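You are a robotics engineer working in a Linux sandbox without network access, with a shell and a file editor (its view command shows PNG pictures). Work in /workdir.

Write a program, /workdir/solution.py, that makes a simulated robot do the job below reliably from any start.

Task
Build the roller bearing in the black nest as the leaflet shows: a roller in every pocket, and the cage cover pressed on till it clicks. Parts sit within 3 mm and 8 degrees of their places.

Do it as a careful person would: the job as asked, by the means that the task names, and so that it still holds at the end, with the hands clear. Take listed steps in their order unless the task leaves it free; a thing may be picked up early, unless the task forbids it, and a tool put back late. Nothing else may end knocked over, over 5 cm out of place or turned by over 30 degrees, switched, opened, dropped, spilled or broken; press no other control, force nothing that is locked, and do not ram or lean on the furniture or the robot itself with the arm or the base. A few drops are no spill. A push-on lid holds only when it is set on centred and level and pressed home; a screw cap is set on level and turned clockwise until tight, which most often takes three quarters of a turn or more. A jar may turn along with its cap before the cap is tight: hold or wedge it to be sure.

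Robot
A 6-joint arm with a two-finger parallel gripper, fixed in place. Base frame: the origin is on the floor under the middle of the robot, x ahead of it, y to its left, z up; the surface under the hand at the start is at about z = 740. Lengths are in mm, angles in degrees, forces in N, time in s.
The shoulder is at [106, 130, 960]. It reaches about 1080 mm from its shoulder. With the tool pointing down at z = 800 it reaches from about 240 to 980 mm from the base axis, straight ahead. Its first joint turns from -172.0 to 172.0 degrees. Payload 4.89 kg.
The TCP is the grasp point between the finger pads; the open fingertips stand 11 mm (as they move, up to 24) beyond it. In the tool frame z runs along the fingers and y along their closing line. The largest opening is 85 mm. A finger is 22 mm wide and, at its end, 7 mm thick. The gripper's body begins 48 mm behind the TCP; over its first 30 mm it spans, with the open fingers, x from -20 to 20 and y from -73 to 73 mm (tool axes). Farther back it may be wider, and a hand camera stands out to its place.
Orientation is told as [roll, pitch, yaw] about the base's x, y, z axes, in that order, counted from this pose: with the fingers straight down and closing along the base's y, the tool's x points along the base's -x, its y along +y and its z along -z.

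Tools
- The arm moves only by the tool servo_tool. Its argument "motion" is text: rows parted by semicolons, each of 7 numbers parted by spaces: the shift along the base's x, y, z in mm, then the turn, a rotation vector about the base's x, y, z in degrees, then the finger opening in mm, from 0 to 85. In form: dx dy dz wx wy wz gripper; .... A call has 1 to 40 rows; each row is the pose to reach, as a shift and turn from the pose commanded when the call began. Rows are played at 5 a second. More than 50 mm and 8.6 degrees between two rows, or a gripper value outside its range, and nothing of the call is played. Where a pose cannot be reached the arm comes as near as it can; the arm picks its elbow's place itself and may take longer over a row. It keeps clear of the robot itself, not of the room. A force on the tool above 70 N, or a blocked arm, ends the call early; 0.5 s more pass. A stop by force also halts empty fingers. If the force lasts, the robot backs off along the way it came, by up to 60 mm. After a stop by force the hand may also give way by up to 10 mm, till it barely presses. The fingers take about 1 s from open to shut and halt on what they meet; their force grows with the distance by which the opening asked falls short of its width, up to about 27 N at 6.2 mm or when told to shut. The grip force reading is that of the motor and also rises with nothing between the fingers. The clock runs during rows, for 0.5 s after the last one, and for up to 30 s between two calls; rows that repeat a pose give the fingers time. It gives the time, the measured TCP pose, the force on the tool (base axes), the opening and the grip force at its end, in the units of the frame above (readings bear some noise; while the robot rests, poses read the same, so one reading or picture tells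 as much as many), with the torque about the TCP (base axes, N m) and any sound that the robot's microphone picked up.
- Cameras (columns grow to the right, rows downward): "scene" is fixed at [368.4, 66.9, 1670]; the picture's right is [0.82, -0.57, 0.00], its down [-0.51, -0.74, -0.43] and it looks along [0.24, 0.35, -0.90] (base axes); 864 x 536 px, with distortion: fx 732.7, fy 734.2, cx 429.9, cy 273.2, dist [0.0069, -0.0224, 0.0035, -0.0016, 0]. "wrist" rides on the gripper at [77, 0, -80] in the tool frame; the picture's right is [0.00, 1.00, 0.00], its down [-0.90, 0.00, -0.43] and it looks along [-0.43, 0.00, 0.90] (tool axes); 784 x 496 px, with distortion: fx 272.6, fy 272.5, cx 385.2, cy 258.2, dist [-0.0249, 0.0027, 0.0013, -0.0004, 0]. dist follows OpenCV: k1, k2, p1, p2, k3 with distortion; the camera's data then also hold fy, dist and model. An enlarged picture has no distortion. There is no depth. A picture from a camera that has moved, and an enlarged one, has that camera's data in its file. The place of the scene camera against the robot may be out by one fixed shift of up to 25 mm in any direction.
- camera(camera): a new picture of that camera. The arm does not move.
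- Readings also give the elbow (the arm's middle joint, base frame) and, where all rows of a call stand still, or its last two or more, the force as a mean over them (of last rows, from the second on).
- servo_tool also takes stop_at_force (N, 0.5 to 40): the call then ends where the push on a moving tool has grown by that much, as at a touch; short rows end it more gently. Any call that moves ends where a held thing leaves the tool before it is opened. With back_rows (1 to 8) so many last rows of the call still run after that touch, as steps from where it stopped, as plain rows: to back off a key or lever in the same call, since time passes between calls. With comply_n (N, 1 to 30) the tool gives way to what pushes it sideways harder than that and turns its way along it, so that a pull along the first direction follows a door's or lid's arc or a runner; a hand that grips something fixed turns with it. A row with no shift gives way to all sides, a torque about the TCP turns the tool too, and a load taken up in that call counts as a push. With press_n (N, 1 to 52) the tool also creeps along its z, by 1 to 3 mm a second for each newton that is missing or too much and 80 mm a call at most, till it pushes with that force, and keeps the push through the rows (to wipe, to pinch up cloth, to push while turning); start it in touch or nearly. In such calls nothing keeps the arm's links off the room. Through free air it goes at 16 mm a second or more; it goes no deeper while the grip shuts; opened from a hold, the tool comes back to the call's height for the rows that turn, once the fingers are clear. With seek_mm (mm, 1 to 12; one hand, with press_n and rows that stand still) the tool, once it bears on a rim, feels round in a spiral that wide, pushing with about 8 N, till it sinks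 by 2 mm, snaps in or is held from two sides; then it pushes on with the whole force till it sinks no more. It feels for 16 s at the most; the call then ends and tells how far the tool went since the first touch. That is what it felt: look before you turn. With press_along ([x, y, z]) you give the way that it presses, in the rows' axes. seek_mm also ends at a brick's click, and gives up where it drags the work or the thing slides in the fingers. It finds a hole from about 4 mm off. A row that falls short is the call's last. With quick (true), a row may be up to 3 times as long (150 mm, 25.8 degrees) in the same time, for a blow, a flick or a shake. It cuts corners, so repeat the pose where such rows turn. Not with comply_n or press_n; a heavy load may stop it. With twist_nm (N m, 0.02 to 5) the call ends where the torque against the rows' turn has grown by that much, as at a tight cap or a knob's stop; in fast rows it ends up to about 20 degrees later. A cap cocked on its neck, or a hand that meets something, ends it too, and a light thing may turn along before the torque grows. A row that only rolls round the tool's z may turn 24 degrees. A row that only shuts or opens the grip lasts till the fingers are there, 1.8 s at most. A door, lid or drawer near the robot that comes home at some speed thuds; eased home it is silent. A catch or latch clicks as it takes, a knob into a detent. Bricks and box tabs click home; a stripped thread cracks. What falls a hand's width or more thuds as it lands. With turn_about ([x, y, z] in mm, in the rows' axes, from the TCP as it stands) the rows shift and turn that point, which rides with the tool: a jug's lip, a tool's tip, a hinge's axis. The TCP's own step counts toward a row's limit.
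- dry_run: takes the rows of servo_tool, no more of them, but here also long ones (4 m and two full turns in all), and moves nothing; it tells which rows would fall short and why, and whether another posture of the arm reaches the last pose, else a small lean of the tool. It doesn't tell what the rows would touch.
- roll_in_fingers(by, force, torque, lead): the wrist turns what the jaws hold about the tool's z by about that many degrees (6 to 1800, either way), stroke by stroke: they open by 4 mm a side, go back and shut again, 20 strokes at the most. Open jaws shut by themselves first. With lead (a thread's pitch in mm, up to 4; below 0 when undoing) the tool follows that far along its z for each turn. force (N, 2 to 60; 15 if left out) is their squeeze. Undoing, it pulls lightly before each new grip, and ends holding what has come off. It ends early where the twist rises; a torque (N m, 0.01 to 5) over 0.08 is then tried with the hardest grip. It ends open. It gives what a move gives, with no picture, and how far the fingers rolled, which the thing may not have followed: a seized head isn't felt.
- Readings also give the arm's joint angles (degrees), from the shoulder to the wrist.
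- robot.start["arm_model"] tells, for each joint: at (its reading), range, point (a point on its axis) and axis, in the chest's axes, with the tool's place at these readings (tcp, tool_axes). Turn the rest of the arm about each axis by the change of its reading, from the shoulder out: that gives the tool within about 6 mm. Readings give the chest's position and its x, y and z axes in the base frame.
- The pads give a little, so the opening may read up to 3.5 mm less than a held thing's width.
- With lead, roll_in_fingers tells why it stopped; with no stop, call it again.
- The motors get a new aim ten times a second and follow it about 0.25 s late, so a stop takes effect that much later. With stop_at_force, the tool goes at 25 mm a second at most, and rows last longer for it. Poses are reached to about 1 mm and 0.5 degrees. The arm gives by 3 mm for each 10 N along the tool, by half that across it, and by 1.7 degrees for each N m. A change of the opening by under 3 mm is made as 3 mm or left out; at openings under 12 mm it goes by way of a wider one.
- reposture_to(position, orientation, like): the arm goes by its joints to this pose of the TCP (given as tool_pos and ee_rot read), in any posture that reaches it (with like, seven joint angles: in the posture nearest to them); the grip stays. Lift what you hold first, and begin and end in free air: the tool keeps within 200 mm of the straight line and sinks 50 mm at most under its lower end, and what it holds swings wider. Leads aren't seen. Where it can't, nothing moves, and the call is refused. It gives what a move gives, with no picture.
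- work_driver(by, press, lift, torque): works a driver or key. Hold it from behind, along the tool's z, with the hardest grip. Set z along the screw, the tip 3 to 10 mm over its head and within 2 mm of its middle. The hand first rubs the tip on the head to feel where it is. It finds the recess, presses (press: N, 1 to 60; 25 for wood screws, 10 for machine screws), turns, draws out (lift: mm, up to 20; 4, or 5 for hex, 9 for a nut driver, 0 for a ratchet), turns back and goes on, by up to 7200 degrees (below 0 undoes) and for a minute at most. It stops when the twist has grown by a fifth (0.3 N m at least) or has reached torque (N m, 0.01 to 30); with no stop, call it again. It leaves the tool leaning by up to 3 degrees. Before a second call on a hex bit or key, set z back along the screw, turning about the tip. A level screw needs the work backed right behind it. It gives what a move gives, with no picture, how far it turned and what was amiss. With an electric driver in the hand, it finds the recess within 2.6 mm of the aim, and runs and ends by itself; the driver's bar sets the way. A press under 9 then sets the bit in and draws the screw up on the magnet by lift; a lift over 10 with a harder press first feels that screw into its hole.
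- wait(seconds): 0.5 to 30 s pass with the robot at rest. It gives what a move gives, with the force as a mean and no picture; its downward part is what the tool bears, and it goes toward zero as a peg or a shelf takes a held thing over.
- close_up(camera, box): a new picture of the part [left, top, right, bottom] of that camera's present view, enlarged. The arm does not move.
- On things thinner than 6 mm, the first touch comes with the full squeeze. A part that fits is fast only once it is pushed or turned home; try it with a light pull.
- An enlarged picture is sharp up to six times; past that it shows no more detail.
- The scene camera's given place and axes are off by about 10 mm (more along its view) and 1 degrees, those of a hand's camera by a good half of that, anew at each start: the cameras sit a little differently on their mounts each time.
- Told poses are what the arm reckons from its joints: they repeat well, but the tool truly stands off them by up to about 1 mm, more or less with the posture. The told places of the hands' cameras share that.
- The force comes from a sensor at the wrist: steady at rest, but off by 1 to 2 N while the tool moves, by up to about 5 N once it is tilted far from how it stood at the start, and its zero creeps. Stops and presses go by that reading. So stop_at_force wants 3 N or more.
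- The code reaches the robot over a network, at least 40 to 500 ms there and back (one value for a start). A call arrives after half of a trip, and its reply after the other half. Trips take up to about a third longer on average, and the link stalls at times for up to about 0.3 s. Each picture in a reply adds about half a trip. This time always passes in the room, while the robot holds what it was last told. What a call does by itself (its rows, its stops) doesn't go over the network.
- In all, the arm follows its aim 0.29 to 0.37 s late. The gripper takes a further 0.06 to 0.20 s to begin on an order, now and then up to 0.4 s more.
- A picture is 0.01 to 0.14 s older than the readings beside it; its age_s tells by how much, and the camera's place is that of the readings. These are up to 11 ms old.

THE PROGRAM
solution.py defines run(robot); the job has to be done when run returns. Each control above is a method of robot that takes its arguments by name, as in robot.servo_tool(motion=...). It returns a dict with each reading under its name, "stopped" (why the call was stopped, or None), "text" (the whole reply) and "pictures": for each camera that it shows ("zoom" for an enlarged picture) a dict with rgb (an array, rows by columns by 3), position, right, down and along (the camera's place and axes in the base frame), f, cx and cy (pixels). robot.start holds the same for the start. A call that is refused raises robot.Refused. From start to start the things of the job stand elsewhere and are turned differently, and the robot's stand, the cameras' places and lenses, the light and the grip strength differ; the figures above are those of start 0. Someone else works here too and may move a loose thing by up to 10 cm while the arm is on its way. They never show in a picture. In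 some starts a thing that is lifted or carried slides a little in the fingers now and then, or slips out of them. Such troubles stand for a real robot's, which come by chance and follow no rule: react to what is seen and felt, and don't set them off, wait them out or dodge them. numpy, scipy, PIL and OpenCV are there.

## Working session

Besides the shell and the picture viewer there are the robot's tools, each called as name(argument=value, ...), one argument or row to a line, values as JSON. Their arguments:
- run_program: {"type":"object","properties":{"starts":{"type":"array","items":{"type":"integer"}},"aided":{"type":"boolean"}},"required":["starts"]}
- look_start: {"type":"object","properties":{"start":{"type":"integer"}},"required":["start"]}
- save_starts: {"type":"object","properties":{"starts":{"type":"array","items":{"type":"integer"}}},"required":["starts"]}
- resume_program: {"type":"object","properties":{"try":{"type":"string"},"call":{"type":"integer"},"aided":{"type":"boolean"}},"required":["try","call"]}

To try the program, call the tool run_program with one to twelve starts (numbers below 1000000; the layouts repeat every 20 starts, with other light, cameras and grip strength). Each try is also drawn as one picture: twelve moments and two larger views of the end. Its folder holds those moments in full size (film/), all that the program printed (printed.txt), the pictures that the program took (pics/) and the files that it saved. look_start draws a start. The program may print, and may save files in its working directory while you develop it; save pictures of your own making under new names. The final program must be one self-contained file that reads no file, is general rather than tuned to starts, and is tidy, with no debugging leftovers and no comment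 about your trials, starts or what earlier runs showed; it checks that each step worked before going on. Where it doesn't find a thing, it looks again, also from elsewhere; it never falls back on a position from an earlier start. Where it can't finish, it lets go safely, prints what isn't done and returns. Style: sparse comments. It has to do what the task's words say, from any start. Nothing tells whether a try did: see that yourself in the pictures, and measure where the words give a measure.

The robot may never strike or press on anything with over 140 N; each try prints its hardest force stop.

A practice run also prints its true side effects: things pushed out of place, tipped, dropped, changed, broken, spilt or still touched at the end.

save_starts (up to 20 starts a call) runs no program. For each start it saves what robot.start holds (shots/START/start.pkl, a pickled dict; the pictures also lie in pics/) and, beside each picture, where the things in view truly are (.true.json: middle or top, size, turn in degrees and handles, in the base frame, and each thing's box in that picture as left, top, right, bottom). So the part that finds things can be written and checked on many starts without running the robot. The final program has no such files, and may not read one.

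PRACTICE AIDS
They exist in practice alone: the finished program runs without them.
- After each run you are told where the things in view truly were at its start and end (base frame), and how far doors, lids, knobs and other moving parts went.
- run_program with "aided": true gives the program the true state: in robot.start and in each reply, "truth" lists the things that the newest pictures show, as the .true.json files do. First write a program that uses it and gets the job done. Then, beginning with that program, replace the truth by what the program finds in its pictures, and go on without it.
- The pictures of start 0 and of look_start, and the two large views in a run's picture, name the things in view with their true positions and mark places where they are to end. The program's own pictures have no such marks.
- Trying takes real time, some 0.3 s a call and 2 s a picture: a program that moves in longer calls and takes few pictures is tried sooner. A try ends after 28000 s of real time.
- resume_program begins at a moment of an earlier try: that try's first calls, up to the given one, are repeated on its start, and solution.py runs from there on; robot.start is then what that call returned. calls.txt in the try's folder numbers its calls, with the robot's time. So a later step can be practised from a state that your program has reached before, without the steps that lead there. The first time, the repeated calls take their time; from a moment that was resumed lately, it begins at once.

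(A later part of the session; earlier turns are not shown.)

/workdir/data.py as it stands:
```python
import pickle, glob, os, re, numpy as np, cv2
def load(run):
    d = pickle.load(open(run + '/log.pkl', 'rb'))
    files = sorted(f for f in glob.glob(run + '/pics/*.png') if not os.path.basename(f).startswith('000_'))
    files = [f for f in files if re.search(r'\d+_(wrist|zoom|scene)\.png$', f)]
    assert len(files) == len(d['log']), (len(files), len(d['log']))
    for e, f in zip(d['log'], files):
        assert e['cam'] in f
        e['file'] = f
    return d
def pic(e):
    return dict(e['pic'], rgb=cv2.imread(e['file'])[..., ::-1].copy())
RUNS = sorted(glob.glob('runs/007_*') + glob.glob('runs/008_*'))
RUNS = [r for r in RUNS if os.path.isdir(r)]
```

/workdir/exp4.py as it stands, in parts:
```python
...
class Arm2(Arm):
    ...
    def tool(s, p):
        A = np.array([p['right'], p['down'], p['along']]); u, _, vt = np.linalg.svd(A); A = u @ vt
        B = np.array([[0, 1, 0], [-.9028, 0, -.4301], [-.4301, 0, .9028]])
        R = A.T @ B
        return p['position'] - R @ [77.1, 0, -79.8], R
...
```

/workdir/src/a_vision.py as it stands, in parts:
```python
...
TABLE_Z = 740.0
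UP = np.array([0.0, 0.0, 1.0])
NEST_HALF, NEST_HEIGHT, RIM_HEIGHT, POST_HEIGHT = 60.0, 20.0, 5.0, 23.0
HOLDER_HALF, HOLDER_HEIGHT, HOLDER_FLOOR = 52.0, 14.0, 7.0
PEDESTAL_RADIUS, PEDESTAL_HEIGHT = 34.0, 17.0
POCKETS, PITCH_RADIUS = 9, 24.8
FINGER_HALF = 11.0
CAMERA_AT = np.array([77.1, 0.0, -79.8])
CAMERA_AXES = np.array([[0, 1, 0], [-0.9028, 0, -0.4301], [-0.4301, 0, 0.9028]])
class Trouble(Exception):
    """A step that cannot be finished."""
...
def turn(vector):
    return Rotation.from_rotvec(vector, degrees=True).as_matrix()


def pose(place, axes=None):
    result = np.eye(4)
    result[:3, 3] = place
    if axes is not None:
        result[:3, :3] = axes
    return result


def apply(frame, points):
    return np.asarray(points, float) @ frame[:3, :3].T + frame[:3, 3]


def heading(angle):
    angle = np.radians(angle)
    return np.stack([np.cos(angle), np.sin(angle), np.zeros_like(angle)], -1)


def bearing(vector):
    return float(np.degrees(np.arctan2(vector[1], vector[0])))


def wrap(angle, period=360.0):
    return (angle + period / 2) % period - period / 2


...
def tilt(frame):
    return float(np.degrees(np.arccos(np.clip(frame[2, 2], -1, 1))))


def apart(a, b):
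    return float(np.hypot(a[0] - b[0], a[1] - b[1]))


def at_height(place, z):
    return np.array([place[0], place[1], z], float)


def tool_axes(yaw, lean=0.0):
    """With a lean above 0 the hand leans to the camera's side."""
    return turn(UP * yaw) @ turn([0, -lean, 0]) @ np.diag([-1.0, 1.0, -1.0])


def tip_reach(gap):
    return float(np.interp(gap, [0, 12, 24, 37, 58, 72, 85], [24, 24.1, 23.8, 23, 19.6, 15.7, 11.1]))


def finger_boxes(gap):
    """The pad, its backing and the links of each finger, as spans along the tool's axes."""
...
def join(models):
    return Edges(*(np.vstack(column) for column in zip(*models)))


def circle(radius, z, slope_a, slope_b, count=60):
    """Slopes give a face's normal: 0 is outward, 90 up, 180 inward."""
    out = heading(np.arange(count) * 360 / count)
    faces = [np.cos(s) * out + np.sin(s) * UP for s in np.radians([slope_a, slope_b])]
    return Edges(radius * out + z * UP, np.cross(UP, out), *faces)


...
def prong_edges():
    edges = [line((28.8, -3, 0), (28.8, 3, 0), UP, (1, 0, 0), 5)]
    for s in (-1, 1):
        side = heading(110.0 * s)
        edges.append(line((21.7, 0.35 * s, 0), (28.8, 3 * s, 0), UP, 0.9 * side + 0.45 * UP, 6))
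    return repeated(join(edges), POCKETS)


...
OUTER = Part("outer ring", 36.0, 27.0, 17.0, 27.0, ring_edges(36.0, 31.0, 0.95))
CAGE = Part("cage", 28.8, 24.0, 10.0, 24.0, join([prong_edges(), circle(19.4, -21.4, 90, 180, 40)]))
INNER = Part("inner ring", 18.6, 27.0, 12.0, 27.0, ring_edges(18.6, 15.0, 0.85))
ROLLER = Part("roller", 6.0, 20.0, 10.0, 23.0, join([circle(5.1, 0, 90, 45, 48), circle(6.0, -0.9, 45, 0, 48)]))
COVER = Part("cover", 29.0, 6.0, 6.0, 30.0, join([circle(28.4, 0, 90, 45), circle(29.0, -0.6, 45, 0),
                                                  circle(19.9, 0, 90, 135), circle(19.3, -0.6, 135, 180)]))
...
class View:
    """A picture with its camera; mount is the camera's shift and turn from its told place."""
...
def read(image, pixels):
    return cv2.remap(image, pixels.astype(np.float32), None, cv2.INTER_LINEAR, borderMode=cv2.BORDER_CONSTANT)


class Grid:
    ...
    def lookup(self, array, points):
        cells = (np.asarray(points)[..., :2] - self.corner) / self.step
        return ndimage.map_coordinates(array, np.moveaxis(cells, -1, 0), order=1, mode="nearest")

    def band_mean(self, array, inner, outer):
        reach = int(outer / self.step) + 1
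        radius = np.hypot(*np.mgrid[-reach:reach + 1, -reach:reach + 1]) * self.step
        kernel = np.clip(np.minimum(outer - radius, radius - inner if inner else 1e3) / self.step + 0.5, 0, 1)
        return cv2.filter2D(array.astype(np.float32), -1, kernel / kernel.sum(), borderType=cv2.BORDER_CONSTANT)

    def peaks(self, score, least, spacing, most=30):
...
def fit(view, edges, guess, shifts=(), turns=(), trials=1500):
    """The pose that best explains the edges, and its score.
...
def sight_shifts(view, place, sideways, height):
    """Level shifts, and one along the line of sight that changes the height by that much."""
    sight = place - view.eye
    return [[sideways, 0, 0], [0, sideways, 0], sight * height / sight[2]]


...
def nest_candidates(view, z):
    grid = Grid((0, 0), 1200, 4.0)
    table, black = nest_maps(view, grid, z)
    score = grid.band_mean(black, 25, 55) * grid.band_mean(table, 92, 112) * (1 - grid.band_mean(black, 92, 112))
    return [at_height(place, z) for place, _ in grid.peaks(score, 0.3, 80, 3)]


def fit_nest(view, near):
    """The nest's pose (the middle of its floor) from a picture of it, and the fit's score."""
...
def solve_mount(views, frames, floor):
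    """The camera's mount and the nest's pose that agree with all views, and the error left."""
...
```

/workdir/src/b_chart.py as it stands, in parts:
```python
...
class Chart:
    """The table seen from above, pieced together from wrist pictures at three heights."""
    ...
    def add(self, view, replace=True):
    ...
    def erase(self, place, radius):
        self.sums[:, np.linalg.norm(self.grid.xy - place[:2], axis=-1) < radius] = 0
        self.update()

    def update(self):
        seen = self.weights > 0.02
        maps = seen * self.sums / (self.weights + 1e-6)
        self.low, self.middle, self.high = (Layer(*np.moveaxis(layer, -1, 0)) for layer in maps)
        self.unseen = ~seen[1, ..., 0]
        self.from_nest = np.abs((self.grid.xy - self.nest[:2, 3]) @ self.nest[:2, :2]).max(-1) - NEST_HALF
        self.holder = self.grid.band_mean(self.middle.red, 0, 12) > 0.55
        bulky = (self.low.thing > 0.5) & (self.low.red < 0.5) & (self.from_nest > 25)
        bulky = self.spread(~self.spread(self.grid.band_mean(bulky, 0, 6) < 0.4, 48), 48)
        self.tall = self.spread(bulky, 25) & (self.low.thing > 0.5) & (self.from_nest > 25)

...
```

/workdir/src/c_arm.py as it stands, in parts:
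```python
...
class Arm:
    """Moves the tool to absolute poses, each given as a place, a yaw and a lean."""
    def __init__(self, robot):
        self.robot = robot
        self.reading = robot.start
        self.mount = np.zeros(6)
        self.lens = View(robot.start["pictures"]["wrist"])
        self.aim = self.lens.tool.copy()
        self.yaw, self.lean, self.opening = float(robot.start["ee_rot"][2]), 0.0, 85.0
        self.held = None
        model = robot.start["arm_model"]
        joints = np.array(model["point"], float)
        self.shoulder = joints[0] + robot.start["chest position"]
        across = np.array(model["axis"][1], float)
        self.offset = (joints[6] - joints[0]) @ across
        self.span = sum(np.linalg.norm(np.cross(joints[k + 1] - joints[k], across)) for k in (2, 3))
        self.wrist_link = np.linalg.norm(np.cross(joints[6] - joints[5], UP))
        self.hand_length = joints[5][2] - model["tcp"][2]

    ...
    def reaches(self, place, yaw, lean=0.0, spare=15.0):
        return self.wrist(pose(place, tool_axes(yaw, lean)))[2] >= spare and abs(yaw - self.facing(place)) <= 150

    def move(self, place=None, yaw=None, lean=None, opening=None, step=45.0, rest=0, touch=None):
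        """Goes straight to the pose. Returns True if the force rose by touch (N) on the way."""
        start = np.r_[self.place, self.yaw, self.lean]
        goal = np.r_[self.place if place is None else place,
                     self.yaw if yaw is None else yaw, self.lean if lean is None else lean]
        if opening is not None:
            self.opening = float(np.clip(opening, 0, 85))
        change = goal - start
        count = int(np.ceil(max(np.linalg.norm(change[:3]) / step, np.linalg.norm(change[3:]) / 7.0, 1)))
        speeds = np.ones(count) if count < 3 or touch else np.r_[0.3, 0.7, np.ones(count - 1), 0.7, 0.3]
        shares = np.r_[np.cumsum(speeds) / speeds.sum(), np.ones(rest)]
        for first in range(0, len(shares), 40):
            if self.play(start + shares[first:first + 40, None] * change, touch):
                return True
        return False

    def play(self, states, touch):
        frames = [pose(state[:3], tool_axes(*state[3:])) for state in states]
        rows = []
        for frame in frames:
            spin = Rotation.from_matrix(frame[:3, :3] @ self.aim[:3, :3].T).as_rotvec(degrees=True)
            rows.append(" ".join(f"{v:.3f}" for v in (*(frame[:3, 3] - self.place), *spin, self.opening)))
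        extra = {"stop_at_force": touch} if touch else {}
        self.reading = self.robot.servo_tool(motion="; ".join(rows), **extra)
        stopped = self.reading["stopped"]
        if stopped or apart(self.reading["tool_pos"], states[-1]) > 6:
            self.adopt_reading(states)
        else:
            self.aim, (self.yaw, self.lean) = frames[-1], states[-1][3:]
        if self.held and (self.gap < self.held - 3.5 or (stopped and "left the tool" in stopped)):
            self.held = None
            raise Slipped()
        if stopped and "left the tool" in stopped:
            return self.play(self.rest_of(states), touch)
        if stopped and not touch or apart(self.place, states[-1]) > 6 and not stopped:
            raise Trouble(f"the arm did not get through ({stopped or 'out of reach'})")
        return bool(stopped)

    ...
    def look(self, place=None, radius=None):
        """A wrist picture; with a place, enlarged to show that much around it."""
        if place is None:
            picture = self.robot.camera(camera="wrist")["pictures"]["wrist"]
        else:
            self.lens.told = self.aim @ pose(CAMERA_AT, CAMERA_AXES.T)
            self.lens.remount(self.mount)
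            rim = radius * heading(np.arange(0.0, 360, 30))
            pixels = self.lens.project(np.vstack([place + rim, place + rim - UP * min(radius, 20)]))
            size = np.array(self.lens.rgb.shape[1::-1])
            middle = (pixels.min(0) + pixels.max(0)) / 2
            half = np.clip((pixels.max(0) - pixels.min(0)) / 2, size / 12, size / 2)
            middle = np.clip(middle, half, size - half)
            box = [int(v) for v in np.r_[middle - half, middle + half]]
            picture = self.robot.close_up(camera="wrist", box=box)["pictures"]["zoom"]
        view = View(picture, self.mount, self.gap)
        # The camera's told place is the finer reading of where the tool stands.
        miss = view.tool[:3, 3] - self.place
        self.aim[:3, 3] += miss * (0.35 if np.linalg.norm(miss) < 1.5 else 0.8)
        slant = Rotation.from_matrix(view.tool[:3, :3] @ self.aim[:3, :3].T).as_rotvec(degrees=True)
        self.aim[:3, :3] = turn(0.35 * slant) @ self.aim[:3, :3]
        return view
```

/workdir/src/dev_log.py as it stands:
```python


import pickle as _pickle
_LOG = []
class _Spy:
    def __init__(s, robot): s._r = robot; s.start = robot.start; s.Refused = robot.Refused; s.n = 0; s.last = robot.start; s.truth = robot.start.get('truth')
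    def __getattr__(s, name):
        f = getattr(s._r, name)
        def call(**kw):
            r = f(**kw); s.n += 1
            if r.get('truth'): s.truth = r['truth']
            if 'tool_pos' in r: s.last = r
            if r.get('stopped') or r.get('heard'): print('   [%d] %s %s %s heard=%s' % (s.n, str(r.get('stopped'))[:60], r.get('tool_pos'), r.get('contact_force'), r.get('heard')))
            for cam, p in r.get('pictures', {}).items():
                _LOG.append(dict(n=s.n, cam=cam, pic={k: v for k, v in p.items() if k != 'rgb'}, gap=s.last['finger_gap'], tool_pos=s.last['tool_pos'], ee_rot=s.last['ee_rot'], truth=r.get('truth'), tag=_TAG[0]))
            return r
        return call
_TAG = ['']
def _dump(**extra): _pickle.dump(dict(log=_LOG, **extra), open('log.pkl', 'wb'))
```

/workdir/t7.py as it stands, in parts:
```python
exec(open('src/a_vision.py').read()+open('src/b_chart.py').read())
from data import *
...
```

View /workdir/v/a.png

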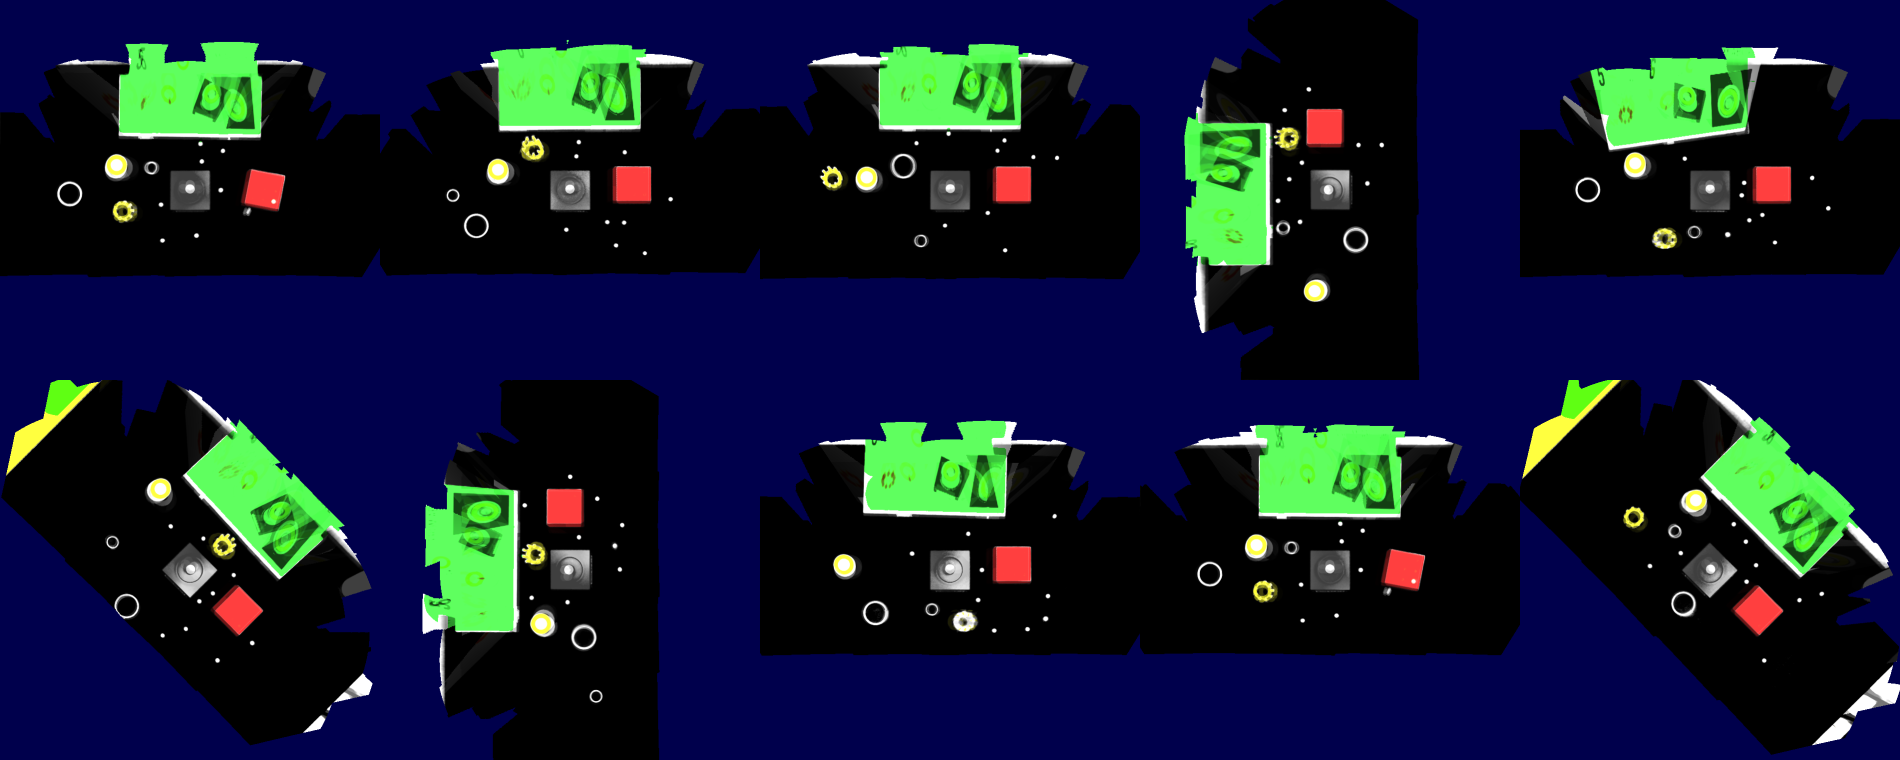

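```bash
cd /workdir && python3 - <<'EOF'
s=open('src/b_chart.py').read()
a=s.index("        bulky = (self.low.thing"); 
s=s[:a]+'''        solid = self.grid.band_mean((self.low.thing > 0.5) & (self.low.red < 0.5) & (self.from_nest > 25), 0, 6)
        self.bulky = self.spread(~self.spread(solid < 0.4, 48), 48)
        self.tall = self.spread(self.bulky, 22) & (solid > 0.6)

    def spread(self, mask, by):
        return cv2.distanceTransform((~mask).astype(np.uint8), cv2.DIST_L2, 5) <= by / self.grid.step

    def marks(self, part):
        """How much each cell looks like the middle of that part."""
        mean, low, middle, high = self.grid.band_mean, self.low, self.middle, self.high
        if part is ROLLER:
            lying, standing, in_holder = (mean(layer.steel, 0, 5) - 3 * mean(layer.steel + self.unseen, 12, 16)
                                          for layer in (low, middle, high))
            score = np.where(mean(high.red, 8, 14) > 0.4, in_holder, np.maximum(standing, 0.7 * lying))
            return score * (mean(middle.brass, 0, 14) < 0.15)
        if part is OUTER or part is INNER:
            bore = np.linalg.norm(part.edges.point[:, :2], axis=1).min()
            beside = mean(high.steel, bore - 8, bore - 3) + mean(high.steel, part.radius + 3, part.radius + 7)
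            return mean(high.steel, bore + 0.5, part.radius - 0.5) - beside
        band = (mean(low.thing, 20, 28) + mean(low.brass, 20, 28)) / 2
        score = band - mean(low.thing, 0, 12) - mean(low.thing, 36, 42)
        if part is CAGE:
            return score
        band = (mean(middle.thing, 20, 28) + 2 * mean(middle.brass, 20, 28)) / 3
        return np.maximum(0.7 * score, band * mean(middle.steel, 0, 17) - mean(middle.thing, 42, 48))

    def find(self, part):
        """Places of loose parts of that kind with their scores, the likeliest first."""
        return self.grid.peaks(self.marks(part) * ~self.bulky * (self.from_nest > -12), 0.3, 2 * part.radius)
'''
open('src/b_chart.py','w').write(s)
EOF
python3 t7.py; cat > t8.py <<'EOF'
exec(open('src/a_vision.py').read())
import pickle
s=pickle.load(open('shots/2/start.pkl','rb')); v=View(s['pictures']['scene'])
cv2.imwrite('v/a.png',cv2.resize(v.rgb[...,::-1].astype(np.uint8),None,fx=1.5,fy=1.5))
EOF
python3 t8.py
```

```text
_start1 2.5 outer ring 1/1 err 2.5 min 0.96  | inner ring 1/1 err 1.2 min 0.90  | cage 1/1 err 0.6 min 0.88  | roller 9/9 err 2.8 min 0.62 (1, [([20.0, 373.0], 0.3)]) | cover 1/1 err 1.3 min 0.89 (1, [([-63.0, 199.0], 0.62)])
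start25 2.5 outer ring 1/1 err 1.2 min 0.94  | inner ring 1/1 err 2.3 min 0.88  | cage 1/1 err 1.9 min 0.72  | roller 9/9 err 2.5 min 0.93  | cover 1/1 err 2.8 min 0.88 (1, [([130.0, 114.0], 0.5)])
start42 2.4 outer ring 1/1 err 1.4 min 0.97  | inner ring 1/1 err 0.9 min 0.88  | cage 1/1 err 2.0 min 0.80  | roller 10/9 err 9.9 min 0.33  | cover 1/1 err 1.7 min 0.92 (1, [([40.0, 357.0], 0.56)])
start46 2.4 outer ring 1/1 err 1.4 min 0.96  | inner ring 1/1 err 1.2 min 0.86  | cage 1/1 err 0.9 min 0.68  | roller 9/9 err 2.1 min 0.94 (2, [([243.0, 148.0], 0.44), ([-34.0, 168.0], 0.38)]) | cover 1/1 err 0.7 min 0.92 (1, [([156.0, 135.0], 0.48)])
start48 2.3 outer ring 1/1 err 1.5 min 0.97  | inner ring 1/1 err 0.0 min 0.82  | cage 1/1 err 1.1 min 0.79  | roller 9/9 err 2.0 min 0.95  | cover 1/1 err 2.5 min 0.87 (1, [([-147.0, 135.0], 0.55)])
start52 2.3 outer ring 1/1 err 1.2 min 0.87  | inner ring 1/1 err 0.3 min 0.88  | cage 1/1 err 2.7 min 0.71  | roller 9/9 err 3.0 min 0.94  | cover 1/1 err 2.3 min 0.90 (1, [([76.0, -105.0], 0.5)])
start55 2.2 outer ring 1/1 err 1.5 min 0.94  | inner ring 1/1 err 1.5 min 0.87  | cage 1/1 err 1.2 min 0.73  | roller 9/9 err 2.1 min 0.95  | cover 1/1 err 2.2 min 0.86 (1, [([46.0, 112.0], 0.51)])
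start57 2.3 outer ring 1/1 err 0.5 min 0.95  | inner ring 1/1 err 0.6 min 0.86  | cage 1/1 err 0.6 min 0.36  | roller 9/9 err 2.0 min 0.94 (1, [([-162.0, 228.0], 0.31)]) | cover 1/1 err 1.3 min 0.93 
start61 2.3 outer ring 1/1 err 1.2 min 0.97  | inner ring 1/1 err 0.2 min 0.91  | cage 1/1 err 0.5 min 0.91  | roller 9/9 err 2.3 min 0.63 (2, [([-16.0, 395.0], 0.3), ([15.0, 381.0], 0.3)]) | cover 1/1 err 0.3 min 0.90 (1, [([-63.0, 198.0], 0.64)])
start79 2.3 outer ring 1/1 err 0.6 min 0.92  | inner ring 1/1 err 0.5 min 0.93  | cage 1/1 err 1.0 min 0.93  | roller 9/9 err 1.6 min 0.94 (1, [([-64.0, -348.0], 0.48)]) | cover 1/1 err 1.7 min 0.83 (1, [([159.0, 228.0], 0.65)])
```

View /workdir/v/a.png

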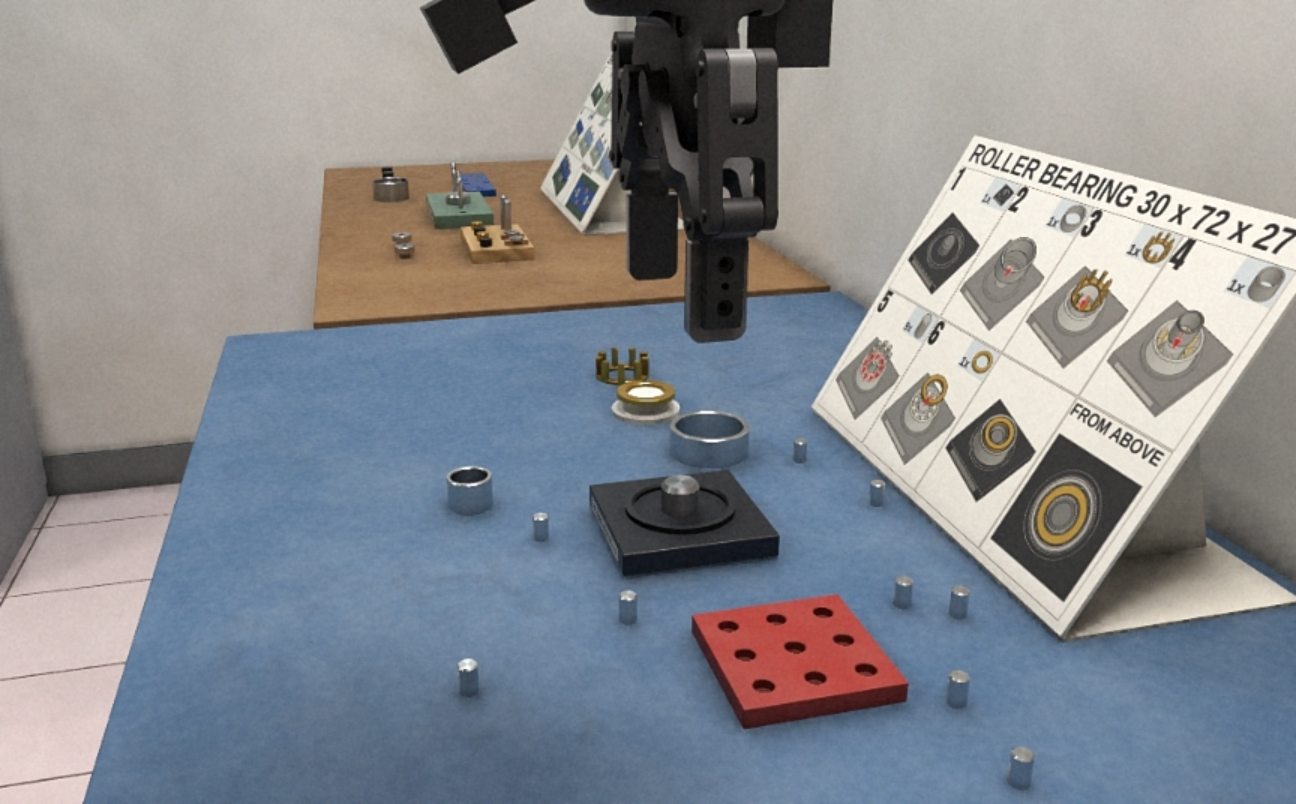

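```bash
cd /workdir && cat > t8.py <<'EOF'
exec(open('src/a_vision.py').read())
import pickle
s=pickle.load(open('shots/2/start.pkl','rb')); v=View(s['pictures']['scene'])
def ray(u,w): return v.camera[:3,:3]@np.r_[(np.array([u,w])/1.5-v.middle)/v.focal,1]
def on(u,w,z): r=ray(u,w); return v.eye+r*(z-v.eye[2])/r[2]
a,b=on(812,408,742),on(1062,637,742); e=(b-a)/np.linalg.norm(b-a); r=ray(975,136); t=v.eye+r*((a-v.eye)@e)/(r@e)
print(a,b,t,np.degrees(np.arctan2(apart(t,a),t[2]-a[2])))
EOF
python3 t8.py
cat > t9.py <<'EOF'
exec(open('src/a_vision.py').read()+open('src/b_chart.py').read())
from data import *
import time
np.set_printoptions(precision=2,suppress=True,linewidth=200)
NAMES={'outer ring':OUTER,'inner ring':INNER,'brass cage':CAGE,'steel roller':ROLLER,'brass cage cover':COVER}
res={}
for r in RUNS:
    d=load(r); N=d['nest'][:3,3]
    es=[e for e in d['log'] if e['tag']=='survey']
    tb=View(pic(es[0]),d['mount'],85).table
    for e in d['log']:
        if not e['tag'].startswith('close'): continue
        n=e['tag'][6:]; p=NAMES[n]; v=View(pic(e),d['mount'],e['gap'],tb)
        t=min([t for t in d['T'] if t['name']==n],key=lambda t:apart(t['centre'],v.tool[:3,3]+75*v.tool[:3,2]))
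        c=at_height(t['centre'],t['foot_top_z'][1]); t0=time.time()
        g=pose(c+[2,-2,0]); yaw=[[0,0,20]] if p is CAGE else []
        f,s=fit(v,p.edges,g,[[4,0,0],[0,4,0]],yaw)
        f2,s2=fit(v,p.edges,f,sight_shifts(v,f[:3,3],1,5),[[0,0,2]] if p is CAGE else [])
        f3,s3=fit(v,p.edges,f2,sight_shifts(v,f[:3,3],1,2),np.diag([8,8,2 if p is CAGE else 0]))
        res.setdefault(n,[]).append(np.r_[(f[:3,3]-c)[:2],s,f2[2,3]-c[2],s2,f3[2,3]-c[2],tilt(f3),s3,wrap(bearing(f[:3,0])-t['yaw']-20,40)*(p is CAGE),t['tilt'],time.time()-t0])
for n,a in res.items():
    print(n,'dx dy s | dz s | dz tilt s | yaw lying t'); a=np.array(a)
    if n=='steel roller': print(a[a[:,9]>0]); a=a[a[:,9]==0]
    print(' min',a.min(0)); print(' med',np.median(a,0)); print(' max',a.max(0))
EOF
python3 t9.py
```

```text
[826.01088796 500.69005785 742.        ] [832.57910597 109.06901378 742.        ] [967.13153568 503.05691529 987.86116929] 29.858660620601547
outer ring dx dy s | dz s | dz tilt s | yaw lying t
 min [-1.13 -1.13  0.55 -1.02  0.55 -1.28  0.09  0.56  0.    0.    0.36]
 med [-0.63  0.18  0.57 -0.77  0.61 -1.03  0.39  0.62  0.    0.    0.4 ]
 max [ 0.65  1.28  0.62 -0.15  0.66 -0.43  0.67  0.66  0.    0.    0.43]
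inner ring dx dy s | dz s | dz tilt s | yaw lying t
 min [-0.72 -0.92  0.59 -1.99  0.61 -1.87  0.06  0.61 -0.    0.    0.38]
 med [-0.18 -0.18  0.63 -1.24  0.67 -1.33  0.47  0.66  0.    0.    0.4 ]
 max [ 0.79  0.9   0.67 -1.09  0.71 -0.86  0.9   0.71 -0.    0.    0.43]
brass cage dx dy s | dz s | dz tilt s | yaw lying t
 min [-1.61 -1.15  0.67 -0.07  0.67 -0.37  0.35  0.68 -0.44  0.    0.31]
 med [-0.16 -0.06  0.71  0.35  0.72  0.1   0.48  0.72  0.05  0.    0.34]
 max [0.87 1.8  0.75 0.62 0.75 0.37 0.59 0.75 0.69 0.   0.36]
brass cage cover dx dy s | dz s | dz tilt s | yaw lying t
 min [-1.44 -1.04  0.58  0.26  0.61  0.27  0.13  0.61  0.    0.    0.38]
 med [-0.48  0.21  0.64  0.46  0.65  0.64  0.33  0.65  0.    0.    0.4 ]
 max [0.99 1.01 0.66 1.16 0.67 1.61 0.66 0.67 0.   0.   0.41]
steel roller dx dy s | dz s | dz tilt s | yaw lying t
[[ 1.43 -4.19  0.22 -6.    0.22 -8.27 10.19  0.21 -0.   90.    0.23]
 [ 2.45 -2.82  0.23 -2.11  0.23 -4.09 10.43  0.24 -0.   90.    0.24]]
 min [-1.48 -1.    0.51 -3.82  0.51 -3.04  0.53  0.51  0.    0.    0.19]
 med [-0.29  0.19  0.63 -2.08  0.64 -0.17  3.21  0.64  0.    0.    0.21]
 max [0.98 1.25 0.72 1.1  0.73 1.44 4.61 0.74 0.   0.   0.24]
```

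```bash
cd /workdir && python3 - <<'EOF'
s=open('src/b_chart.py').read()
s+='''
    def obstacles(self, centre, reach, spared=0.0):
        """Points on the tops of the things around centre, except the low ones within spared of it."""
        distance = np.linalg.norm(self.grid.xy - centre[:2], axis=-1)
        height = np.where(self.middle.red > 0.5, HOLDER_HEIGHT, OUTER.height)
        height *= (self.middle.thing > 0.5) & (self.from_nest > 8)
        height[self.from_nest < 0] = NEST_HEIGHT
        height[np.linalg.norm(self.grid.xy - self.nest[:2, 3], axis=-1) < OUTER.radius] += OUTER.height
        height[distance < spared] = 0
        inset = cv2.distanceTransform(self.tall.astype(np.uint8), cv2.DIST_L2, 5) * self.grid.step
        height[self.tall] = np.minimum(10 + 2 * inset[self.tall], 280)
        points = np.dstack([self.grid.xy, self.table + height])[::2, ::2]
        return points[((height > 0) & (distance < reach))[::2, ::2]]

    def support(self, place):
        """The height of what a thing at that place rests on."""
        if self.grid.lookup(self.from_nest, [place])[0] < 0:
            return self.table + NEST_HEIGHT
        if self.grid.lookup(self.grid.band_mean(self.middle.red, 9, 16), [place])[0] > 0.5:
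            return self.table + HOLDER_HEIGHT
        return self.table


def crowding(tool, gap, points, margin=9.0):
    """How badly the hand at that pose comes within margin of the points; 0 if it is clear."""
    local = apply(np.linalg.inv(tool), points)
    distance = np.full(len(points), margin)
    for box in finger_boxes(gap) + HAND_BOXES:
        low, high = np.transpose(box)
        distance = np.minimum(distance, np.linalg.norm(local - np.clip(local, low, high), axis=1))
    return float(np.sqrt(((margin - distance) ** 2).sum()))
'''
s=s.replace("        self.holder = self.grid.band_mean(self.middle.red, 0, 12) > 0.55\n","")
open('src/b_chart.py','w').write(s)

s=open('src/a_vision.py').read()
s=s.replace('''CAMERA_AT =''','''HAND_BOXES = [((60, 110), (-55, 55), (-135, -78)), ((-58, 0), (-25, 25), (-127, -83)),
              ((-40, 40), (-40, 40), (-190, -95)), ((-60, 60), (-60, 60), (-300, -190))]
CAMERA_AT =''')
open('src/a_vision.py','w').write(s)

s=open('src/c_arm.py').read()
s=s.replace("        self.held = None\n        model","        self.table = None\n        self.held = None\n        self.heard = \"\"\n        model")
s=s.replace("View(picture, self.mount, self.gap)","View(picture, self.mount, self.gap, self.table)")
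s=s.replace('''        stopped = self.reading["stopped"]
''','''        self.heard += str(self.reading.get("heard") or "")
        stopped = self.reading["stopped"]
''')
s=s.replace('''    def move(self,''','''    def within_reach(self, place, yaw, lean=0.0):
        """The place, drawn in towards the robot as far as the arm needs."""
        inward = at_height(self.shoulder - place, 0) / apart(self.shoulder, place)
        steps = (place + shift * inward for shift in sorted(range(-150, 400, 10), key=abs))
        return next((step for step in steps if self.reaches(step, yaw, lean)), place)

    def move(self,''')
open('src/c_arm.py','w').write(s)
EOF
cat > src/d_job.py <<'EOF'


# ---------------------------------------------------------------- the job

def grip_pose(part, top, yaw, lean):
    """The tool's pose that holds an upright part with the pads' lowest corner at the part's depth."""
    axes = tool_axes(yaw, lean)
    along_pad = np.clip(lean / 2, -5, 5)
    lowest = top[2] - part.depth + (FINGER_HALF - abs(along_pad)) * abs(axes[2, 0])
    return pose(at_height(top, lowest) - axes @ [along_pad, 0, tip_reach(2 * part.radius)], axes)


def tip_drop(gap, lean):
    """How far the fingers' lowest corner is below the TCP."""
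    return tip_reach(gap) * np.cos(np.radians(lean)) + FINGER_HALF * abs(np.sin(np.radians(lean)))


def pre_opening(part):
    return min(2 * part.radius + 14, 85)


class Job:
    def __init__(self, robot):
        self.robot = robot
        self.arm = Arm(robot)
        self.nest = None
        self.chart = None
        self.built = []
        self.prong = 0.0
        self.filled = np.zeros(POCKETS, bool)

    @property
    def centre(self):
        return self.nest[:3, 3].copy()

    @property
    def floor(self):
        return self.nest[2, 3]

    def run(self):
        self.calibrate(self.find_nest())
        self.survey()
        for part in [OUTER, CAGE, INNER] + [ROLLER] * POCKETS + [COVER]:
            self.install(part)
        self.press_cover()

    # ------------------------------------------------------------ getting to know the table

    def find_nest(self):
        arm, floor = self.arm, TABLE_Z + NEST_HEIGHT
        guesses = nest_candidates(View(self.robot.start["pictures"]["scene"]), floor)
        guesses += [at_height(arm.shoulder + 520 * heading(arm.facing(arm.place) + spin), floor) for spin in (0, 45, -45, 90, -90)]
        arm.move(at_height(arm.place, max(arm.place[2], floor + 300)))
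        for guess in guesses:
            yaw = arm.facing(guess)
            arm.move(arm.within_reach(at_height(guess, floor + 300), yaw), yaw)
            view = arm.look()
            for near in nest_candidates(view, floor):
                yaw = arm.facing(near)
                arm.move(arm.within_reach(at_height(near, floor + 300), yaw), yaw)
                arm.move(at_height(arm.place, floor + 200))
                frame, score = fit_nest(arm.look(near, 110), near)
                if score > 0.4:
                    arm.table = view.table
                    return frame[:3, 3]
                arm.move(at_height(arm.place, floor + 300))
        raise Trouble("the black nest was not found")

    def calibrate(self, near):
        """Finds the wrist camera's true mount and the nest's pose from five views and a touch."""
        arm, floor = self.arm, TABLE_Z + NEST_HEIGHT
        yaw = arm.facing(near)
        for _ in range(3):
            views, frames = [], []
            for side, spin in ((45, 0), (-45, 0), (0, 110), (0, 0), (0, -110)):
                arm.move(at_height(near + side * heading(yaw + 90), floor + 85), yaw + spin)
                view = arm.look(near, 72)
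                frame, score = fit_nest(view, near)
                if score > 0.4:
                    views.append(view)
                    frames.append(frame)
                    near = frame[:3, 3]
            if len(views) >= 4:
                mount, nest, error = solve_mount(views, frames, floor)
                DEBUG('mount', mount, nest[:3, 3], error)
                if error < 0.3:
                    arm.mount, self.nest = mount, nest
                    return
        raise Trouble("the nest could not be measured")

    def survey(self, shift=0.0):
        """Charts the table from six places around the nest."""
        arm = self.arm
        ahead = bearing(self.centre) + wrap(bearing(self.nest[:3, 0]) - bearing(self.centre), 90)
        chart = Chart(self.nest)
        arm.move(at_height(arm.place, self.floor + 120), lean=0, opening=85)
        for forward, left in ((-140, 0), (-140, 270), (30, 270), (30, 0), (30, -240), (-140, -240)):
            place = self.centre + (forward + shift) * heading(ahead) + (left + 2 * shift) * heading(ahead + 90)
            arm.move(arm.within_reach(at_height(place, self.floor + 180), ahead), ahead)
            chart.add(arm.look(), replace=False)
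        self.chart = chart

    # ------------------------------------------------------------ picking

    def plan(self, part, top, yaws=None):
        """The yaw and lean with the most room for the hand, or None if the part is out of reach."""
        arm = self.arm
        facing = arm.facing(top)
        points = self.chart.obstacles(top, 170, part.radius + (9 if part is COVER else 4))
        best = (np.inf, None)
        for yaw in facing + (np.arange(-135, 136, 7.5) if yaws is None else wrap(yaws - facing)):
            for lean in range(0, 31, 3):
                tool = grip_pose(part, top, yaw, lean)
                if all(arm.reaches(tool[:3, 3] + UP * rise, yaw, lean) for rise in (0, 75)):
                    cost = crowding(tool, pre_opening(part), points) + 0.4 * lean + 0.03 * abs(yaw - facing)
                    best = min(best, (cost, (yaw, lean)))
                    break
        DEBUG('plan', part.name, top, best)
        return best[1]

    def hover(self, part, top, yaw, lean):
        arm = self.arm
        place = grip_pose(part, top, yaw, lean)[:3, 3] + UP * 75
        arm.move(at_height(arm.place, max(arm.place[2], self.floor + 85)))
        arm.move(at_height(place, max(place[2], self.floor + 85)), yaw, lean, 85)

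    def top_at(self, part, place):
        support = self.chart.support(place)
        if part is ROLLER and support == self.chart.table + HOLDER_HEIGHT:
            support = self.chart.table + HOLDER_FLOOR
        if part is COVER and self.chart.grid.lookup(self.chart.middle.steel, [place])[0] > 0.5:
            support += PEDESTAL_HEIGHT
        return at_height(place, support + part.height)

    def locate(self, part, top):
        view = self.arm.look(top, part.radius + 10)
        frame, score = fit(view, part.edges, pose(top), [[5, 0, 0], [0, 5, 0]], [UP * 20] if part is CAGE else [], 2500)
        DEBUG('locate', part.name, top, frame[:3, 3] - top, score)
        return frame if score > 0.4 else None

    def pick(self, part, place):
        """Tries to take the part seen at place. Returns its pose in the tool's frame, or None."""
        arm, chart = self.arm, self.chart
        top = self.top_at(part, place)
        plan = self.plan(part, top)
        if plan is None:
            return None
        self.hover(part, top, *plan)
        chart.add(arm.look())
        places = [seen for seen, _ in chart.find(part) if apart(seen, place) < 12]
        if not places:
            return None
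        top, yaws = self.top_at(part, places[0]), None
        if part is CAGE:
            frame = self.locate(part, top)
            if frame is None:
                return None
            top, yaws = frame[:3, 3], bearing(frame[:3, 0]) + 90 + np.arange(0, 360, 20.0)
        plan = self.plan(part, top, yaws)
        if plan is None:
            return None
        yaw, lean = plan
        if abs(yaw - arm.yaw) > 25:
            self.hover(part, top, yaw, lean)
        arm.move(grip_pose(part, top, yaw, lean)[:3, 3] + UP * (part.depth + 14), yaw, lean, pre_opening(part), step=25, rest=1)
        frame = self.locate(part, top)
        if frame is None:
            return None
        tool = grip_pose(part, frame[:3, 3], yaw, lean)
        if apart(tool[:3, 3], arm.place) > 2:
            arm.move(at_height(tool[:3, 3], arm.place[2]))
        if arm.move(tool[:3, 3], step=4, touch=6):
            arm.move(arm.place + UP * 30)
            return None
        arm.move(opening=2 * part.radius - 12, rest=2)
        DEBUG('gap', arm.gap)
        if abs(arm.gap - 2 * part.radius + 1) > 3:
            arm.move(opening=pre_opening(part), rest=2)
            arm.move(arm.place + UP * 30)
            return None
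        arm.held = arm.gap
        chart.erase(top, part.radius + 8)
        grip = np.linalg.inv(tool) @ frame
        arm.move(arm.place + UP * (self.floor + 38 + part.height - top[2]), step=15)
        return grip

    def fetch(self, part):
        tried = []
        for search in range(4):
            for _ in range(8):
                found = [(round(score + 0.15) < 1, apart(place, self.centre), -score, k, place) for k, (place, score) in enumerate(self.chart.find(part))
                         if sum(apart(place, other) < 10 for other in tried) < 2 + search]
                if not found:
                    break
                place = min(found, key=lambda f: (f[2] > -0.75, f[1] if part is ROLLER else f[2]))[-1]
                tried.append(place)
                grip = self.pick(part, place)
                if grip is not None:
                    return grip
            self.survey((0, -40, 20, -70)[search])
        raise Trouble(f"no {part.name} could be picked up")

    # ------------------------------------------------------------ placing

    def seat(self, part):
        """Where the top of the next part of that kind belongs."""
        top = self.centre + UP * part.seat
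        if part is ROLLER:
            top += PITCH_RADIUS * heading(self.pockets[np.argmin(self.filled)])
        return top

    @property
    def pockets(self):
        return self.prong + (np.arange(POCKETS) + 0.5) * 360 / POCKETS

    def in_hand(self, part, grip):
        """The held part's pose in the tool's frame, seen anew."""
        guess = self.arm.aim @ grip
        view = self.arm.look(guess[:3, 3] - 0.3 * part.height * guess[:3, 2], part.radius + 10)
        x, y, z = view.tool[:3, :3].T
        edges = join([part.edges, circle(part.radius, 0.9 - part.height, 0, -45, 120)])
        spin = [3 * z] if part is CAGE else []
        same, s0 = fit(view, edges, view.tool @ grip, [0.7 * x, 0.7 * y, 0.7 * z], [y] + spin)
        frame, s1 = fit(view, edges, view.tool @ grip, [5 * x, y, 7 * z], [15 * y, 2 * x] + spin, 5000)
        now = np.linalg.inv(view.tool) @ frame
        same = np.linalg.inv(view.tool) @ same
        DEBUG('in hand', part.name, same[:3, 3] - grip[:3, 3], s0, now[:3, 3] - grip[:3, 3], Rotation.from_matrix(now[:3, :3] @ grip[:3, :3].T).as_rotvec(degrees=True), s1)
        return now if s1 > s0 + 0.06 else grip

    def aim_at(self, part, grip, top):
        """The place and lean that hold the part upright with its top there."""
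        lean = np.degrees(np.arctan2(-grip[0, 2], -grip[2, 2]))
        axes = tool_axes(self.arm.facing(self.centre), lean)
        foot = apply(grip, [0, 0, -part.height])
        return top - UP * part.height - axes @ foot, lean

    def insert(self, part, grip):
        arm = self.arm
        yaw = arm.facing(self.centre)
        for attempt in range(4):
            above = at_height(self.seat(part), self.floor + 38 + part.height)
            place, lean = self.aim_at(part, grip, above)
            arm.move(place, yaw, lean, step=30, rest=1)
            grip = self.in_hand(part, grip)
            place, lean = self.aim_at(part, grip, self.seat(part))
            clear = self.floor + (RIM_HEIGHT + 2 if part is OUTER else OUTER.seat + 1.2)
            place[2] = max(place[2] + 0.5, clear + tip_drop(arm.gap, lean))
            if apart(place, arm.place) > 0.5 or abs(lean - arm.lean) > 0.5:
                arm.move(at_height(place, arm.place[2]), lean=lean)
            stopped = arm.move(place, step=2, touch=5)
            DEBUG('insert', part.name, place, stopped, arm.reading['tool_pos'], arm.reading['contact_force'])
            if not stopped or arm.place[2] < place[2] + 3:
                break
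            arm.move(arm.place + UP * 12)
        arm.held = None
        arm.move(opening=2 * part.radius + 8, rest=2)
        arm.move(arm.place + UP * 30)

    def inspect(self):
        """A picture of the nest from straight above."""
        arm = self.arm
        yaw = arm.facing(self.centre)
        place = at_height(self.centre + CAMERA_AT[0] * heading(yaw), self.floor + 85)
        arm.move(arm.within_reach(place, yaw), yaw, 0, 85, rest=1)
        return arm.look(self.centre + UP * OUTER.seat, 48)

    def seated(self, part, view):
        top = self.seat(part)
        spin = [UP * 20] if part is CAGE else []
        frame, score = fit(view, part.edges, pose(top), sight_shifts(view, top, 2.5, 4), spin, 3000)
        DEBUG('seated', part.name, frame[:3, 3] - top, score)
        if part is not COVER and (part is CAGE or CAGE.name in self.built):
            top = self.centre + UP * CAGE.seat
            cage, score = fit(view, prong_edges(), pose(top, turn(UP * self.prong)), [[2, 0, 0], [0, 2, 0]], [UP * 20], 3000)
            self.prong += wrap(bearing(cage[:3, 0]) - self.prong, 40)
            DEBUG('cage', cage[:3, 3] - top, self.prong, score)
        if part is ROLLER:
            self.filled[np.argmin(self.filled)] = True
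        return True

    def install(self, part):
        for _ in range(4):
            try:
                self.insert(part, self.fetch(part))
            except Slipped:
                DEBUG('SLIPPED', self.arm.reading['tool_pos'], self.arm.reading['stopped'], self.arm.gap)
                self.survey()
                continue
            if self.seated(part, self.inspect()):
                self.built.append(part.name)
                return
        raise Trouble(f"the {part.name} is not seated")

    def press_cover(self):
        arm = self.arm
        gap = 41
        above = self.centre + UP * (COVER.seat + tip_reach(gap))
        for spin, force in ((0, 28), (90, 38)):
            arm.move(above + UP * 25, arm.facing(self.centre) + spin, 0, gap, rest=1)
            arm.move(above + UP * 4)
            arm.heard = ""
            arm.move(above - UP * 22, step=1, touch=force)
            DEBUG('press', arm.reading['tool_pos'], arm.reading['contact_force'], arm.heard)
            arm.move(above + UP * 30)
            if "snap" in arm.heard or "click" in arm.heard:
                self.seated(COVER, self.inspect())
                arm.move(arm.place + UP * 80)
                return
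        raise Trouble("the cover has not clicked")
EOF
cat > src/dev_run.py <<'EOF'

_LINES = []
def DEBUG(*a):
    def f(x):
        if isinstance(x, np.ndarray): return '[' + ' '.join('%.1f' % v for v in x.ravel()) + ']'
        if isinstance(x, (float, np.floating)): return '%.2f' % x
        if isinstance(x, (tuple, list)): return '(' + ' '.join(f(v) for v in x) + ')'
        return str(x)
    _LINES.append('%d/p%d t=%.0f ' % (_SPY[0].n, len(_LOG), _SPY[0].last.get('time_s', 0)) + ' '.join(f(x) for x in a))
_SPY = [None]
def run(robot):
    import traceback
    robot = _SPY[0] = _Spy(robot); job = Job(robot)
    try:
        job.run(); print('finished', robot.n)
    except Exception as e:
        print('FAILED', repr(e), robot.n); _LINES.append(traceback.format_exc())
    open('debug.txt', 'w').write('\n'.join(_LINES) + '\n')
    _dump(mount=job.arm.mount, nest=job.nest, table=job.arm.table)
EOF
sed -i "s/if r.get('stopped') or r.get('heard'): print('   \[%d\] %s %s %s heard=%s' % (s.n, /if r.get('stopped') or r.get('heard'): _LINES.append('   [%d] %s %s %s heard=%s' % (s.n, /" src/dev_log.py
cat > mk.sh <<'EOF'
cat src/a_vision.py src/b_chart.py src/c_arm.py src/d_job.py src/dev_log.py src/dev_run.py > solution.py
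python3 -m py_compile solution.py
EOF
sh mk.sh; python3 - <<'EOF'
exec(open('solution.py').read())
import time
from data import *
d=load(RUNS[2]); es=[e for e in d['log'] if e['tag']=='survey']; c=Chart(d['nest'])
for e in es: c.add(View(pic(e),d['mount'],e['gap']),False)
class R: start=pickle.load(open('shots/2/start.pkl','rb'))
j=Job(R); j.chart=c; j.nest=d['nest']; DEBUG=print
for p in (OUTER,CAGE,INNER,ROLLER,COVER):
    for q,s in c.find(p):
        t=time.time(); j.plan(p,j.top_at(p,q)); print(round(s,2),round(time.time()-t,2), round(j.arm.facing(q)))
EOF
```

```text
plan outer ring [705.38306539 498.70145224 767.        ] (np.float64(0.0), (np.float64(28.246430212144148), 0))
0.97 0.1 28
plan cage [676.88306539 716.20145224 764.        ] (np.float64(4.800000000000001), (np.float64(41.11839568315797), 12))
0.8 0.09 41
plan inner ring [483.38306539 446.20145224 767.        ] (np.float64(0.0), (np.float64(33.931852323494304), 0))
0.89 0.07 34
plan roller [454.88306539 192.70145224 760.        ] (np.float64(0.0), (np.float64(8.272636717407096), 0))
0.96 0.07 8
plan roller [735.38306539 108.70145224 760.        ] (np.float64(0.0), (np.float64(-2.1428830009520663), 0))
0.96 0.09 -2
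plan roller [529.88306539 374.20145224 760.        ] (np.float64(0.0), (np.float64(25.654618220408153), 0))
0.96 0.08 26
plan roller [567.38306539 245.20145224 760.        ] (np.float64(0.0), (np.float64(12.049537553082336), 0))
0.95 0.09 12
plan roller [784.88306539 195.70145224 760.        ] (np.float64(0.0), (np.float64(4.837175091235125), 0))
0.95 0.11 5
plan roller [732.38306539  38.20145224 760.        ] (np.float64(0.0), (np.float64(-8.214492359497463), 0))
0.94 0.08 -8
plan roller [777.38306539 459.70145224 760.        ] (np.float64(0.0), (np.float64(23.611612623910403), 0))
0.94 0.11 24
plan roller [754.88306539 216.70145224 760.        ] (np.float64(0.0), (np.float64(6.721613297909842), 0))
0.94 0.11 7
plan roller [802.88306539 363.70145224 760.        ] (np.float64(11.74975051415303), (np.float64(1.7706976315992158), 0))
0.7 0.13 17
plan roller [796.88306539 197.20145224 760.        ] (np.float64(1.1298710181757967), (np.float64(4.874009917014009), 0))
0.32 0.11 5
plan cover [673.88306539 609.70145224 763.        ] (np.float64(0.0), (np.float64(35.90270696378003), 0))
0.92 0.07 36
plan cover [676.88306539 716.20145224 746.        ] (np.float64(4.800000000000001), (np.float64(41.11839568315797), 12))
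0.56 0.09 41
```

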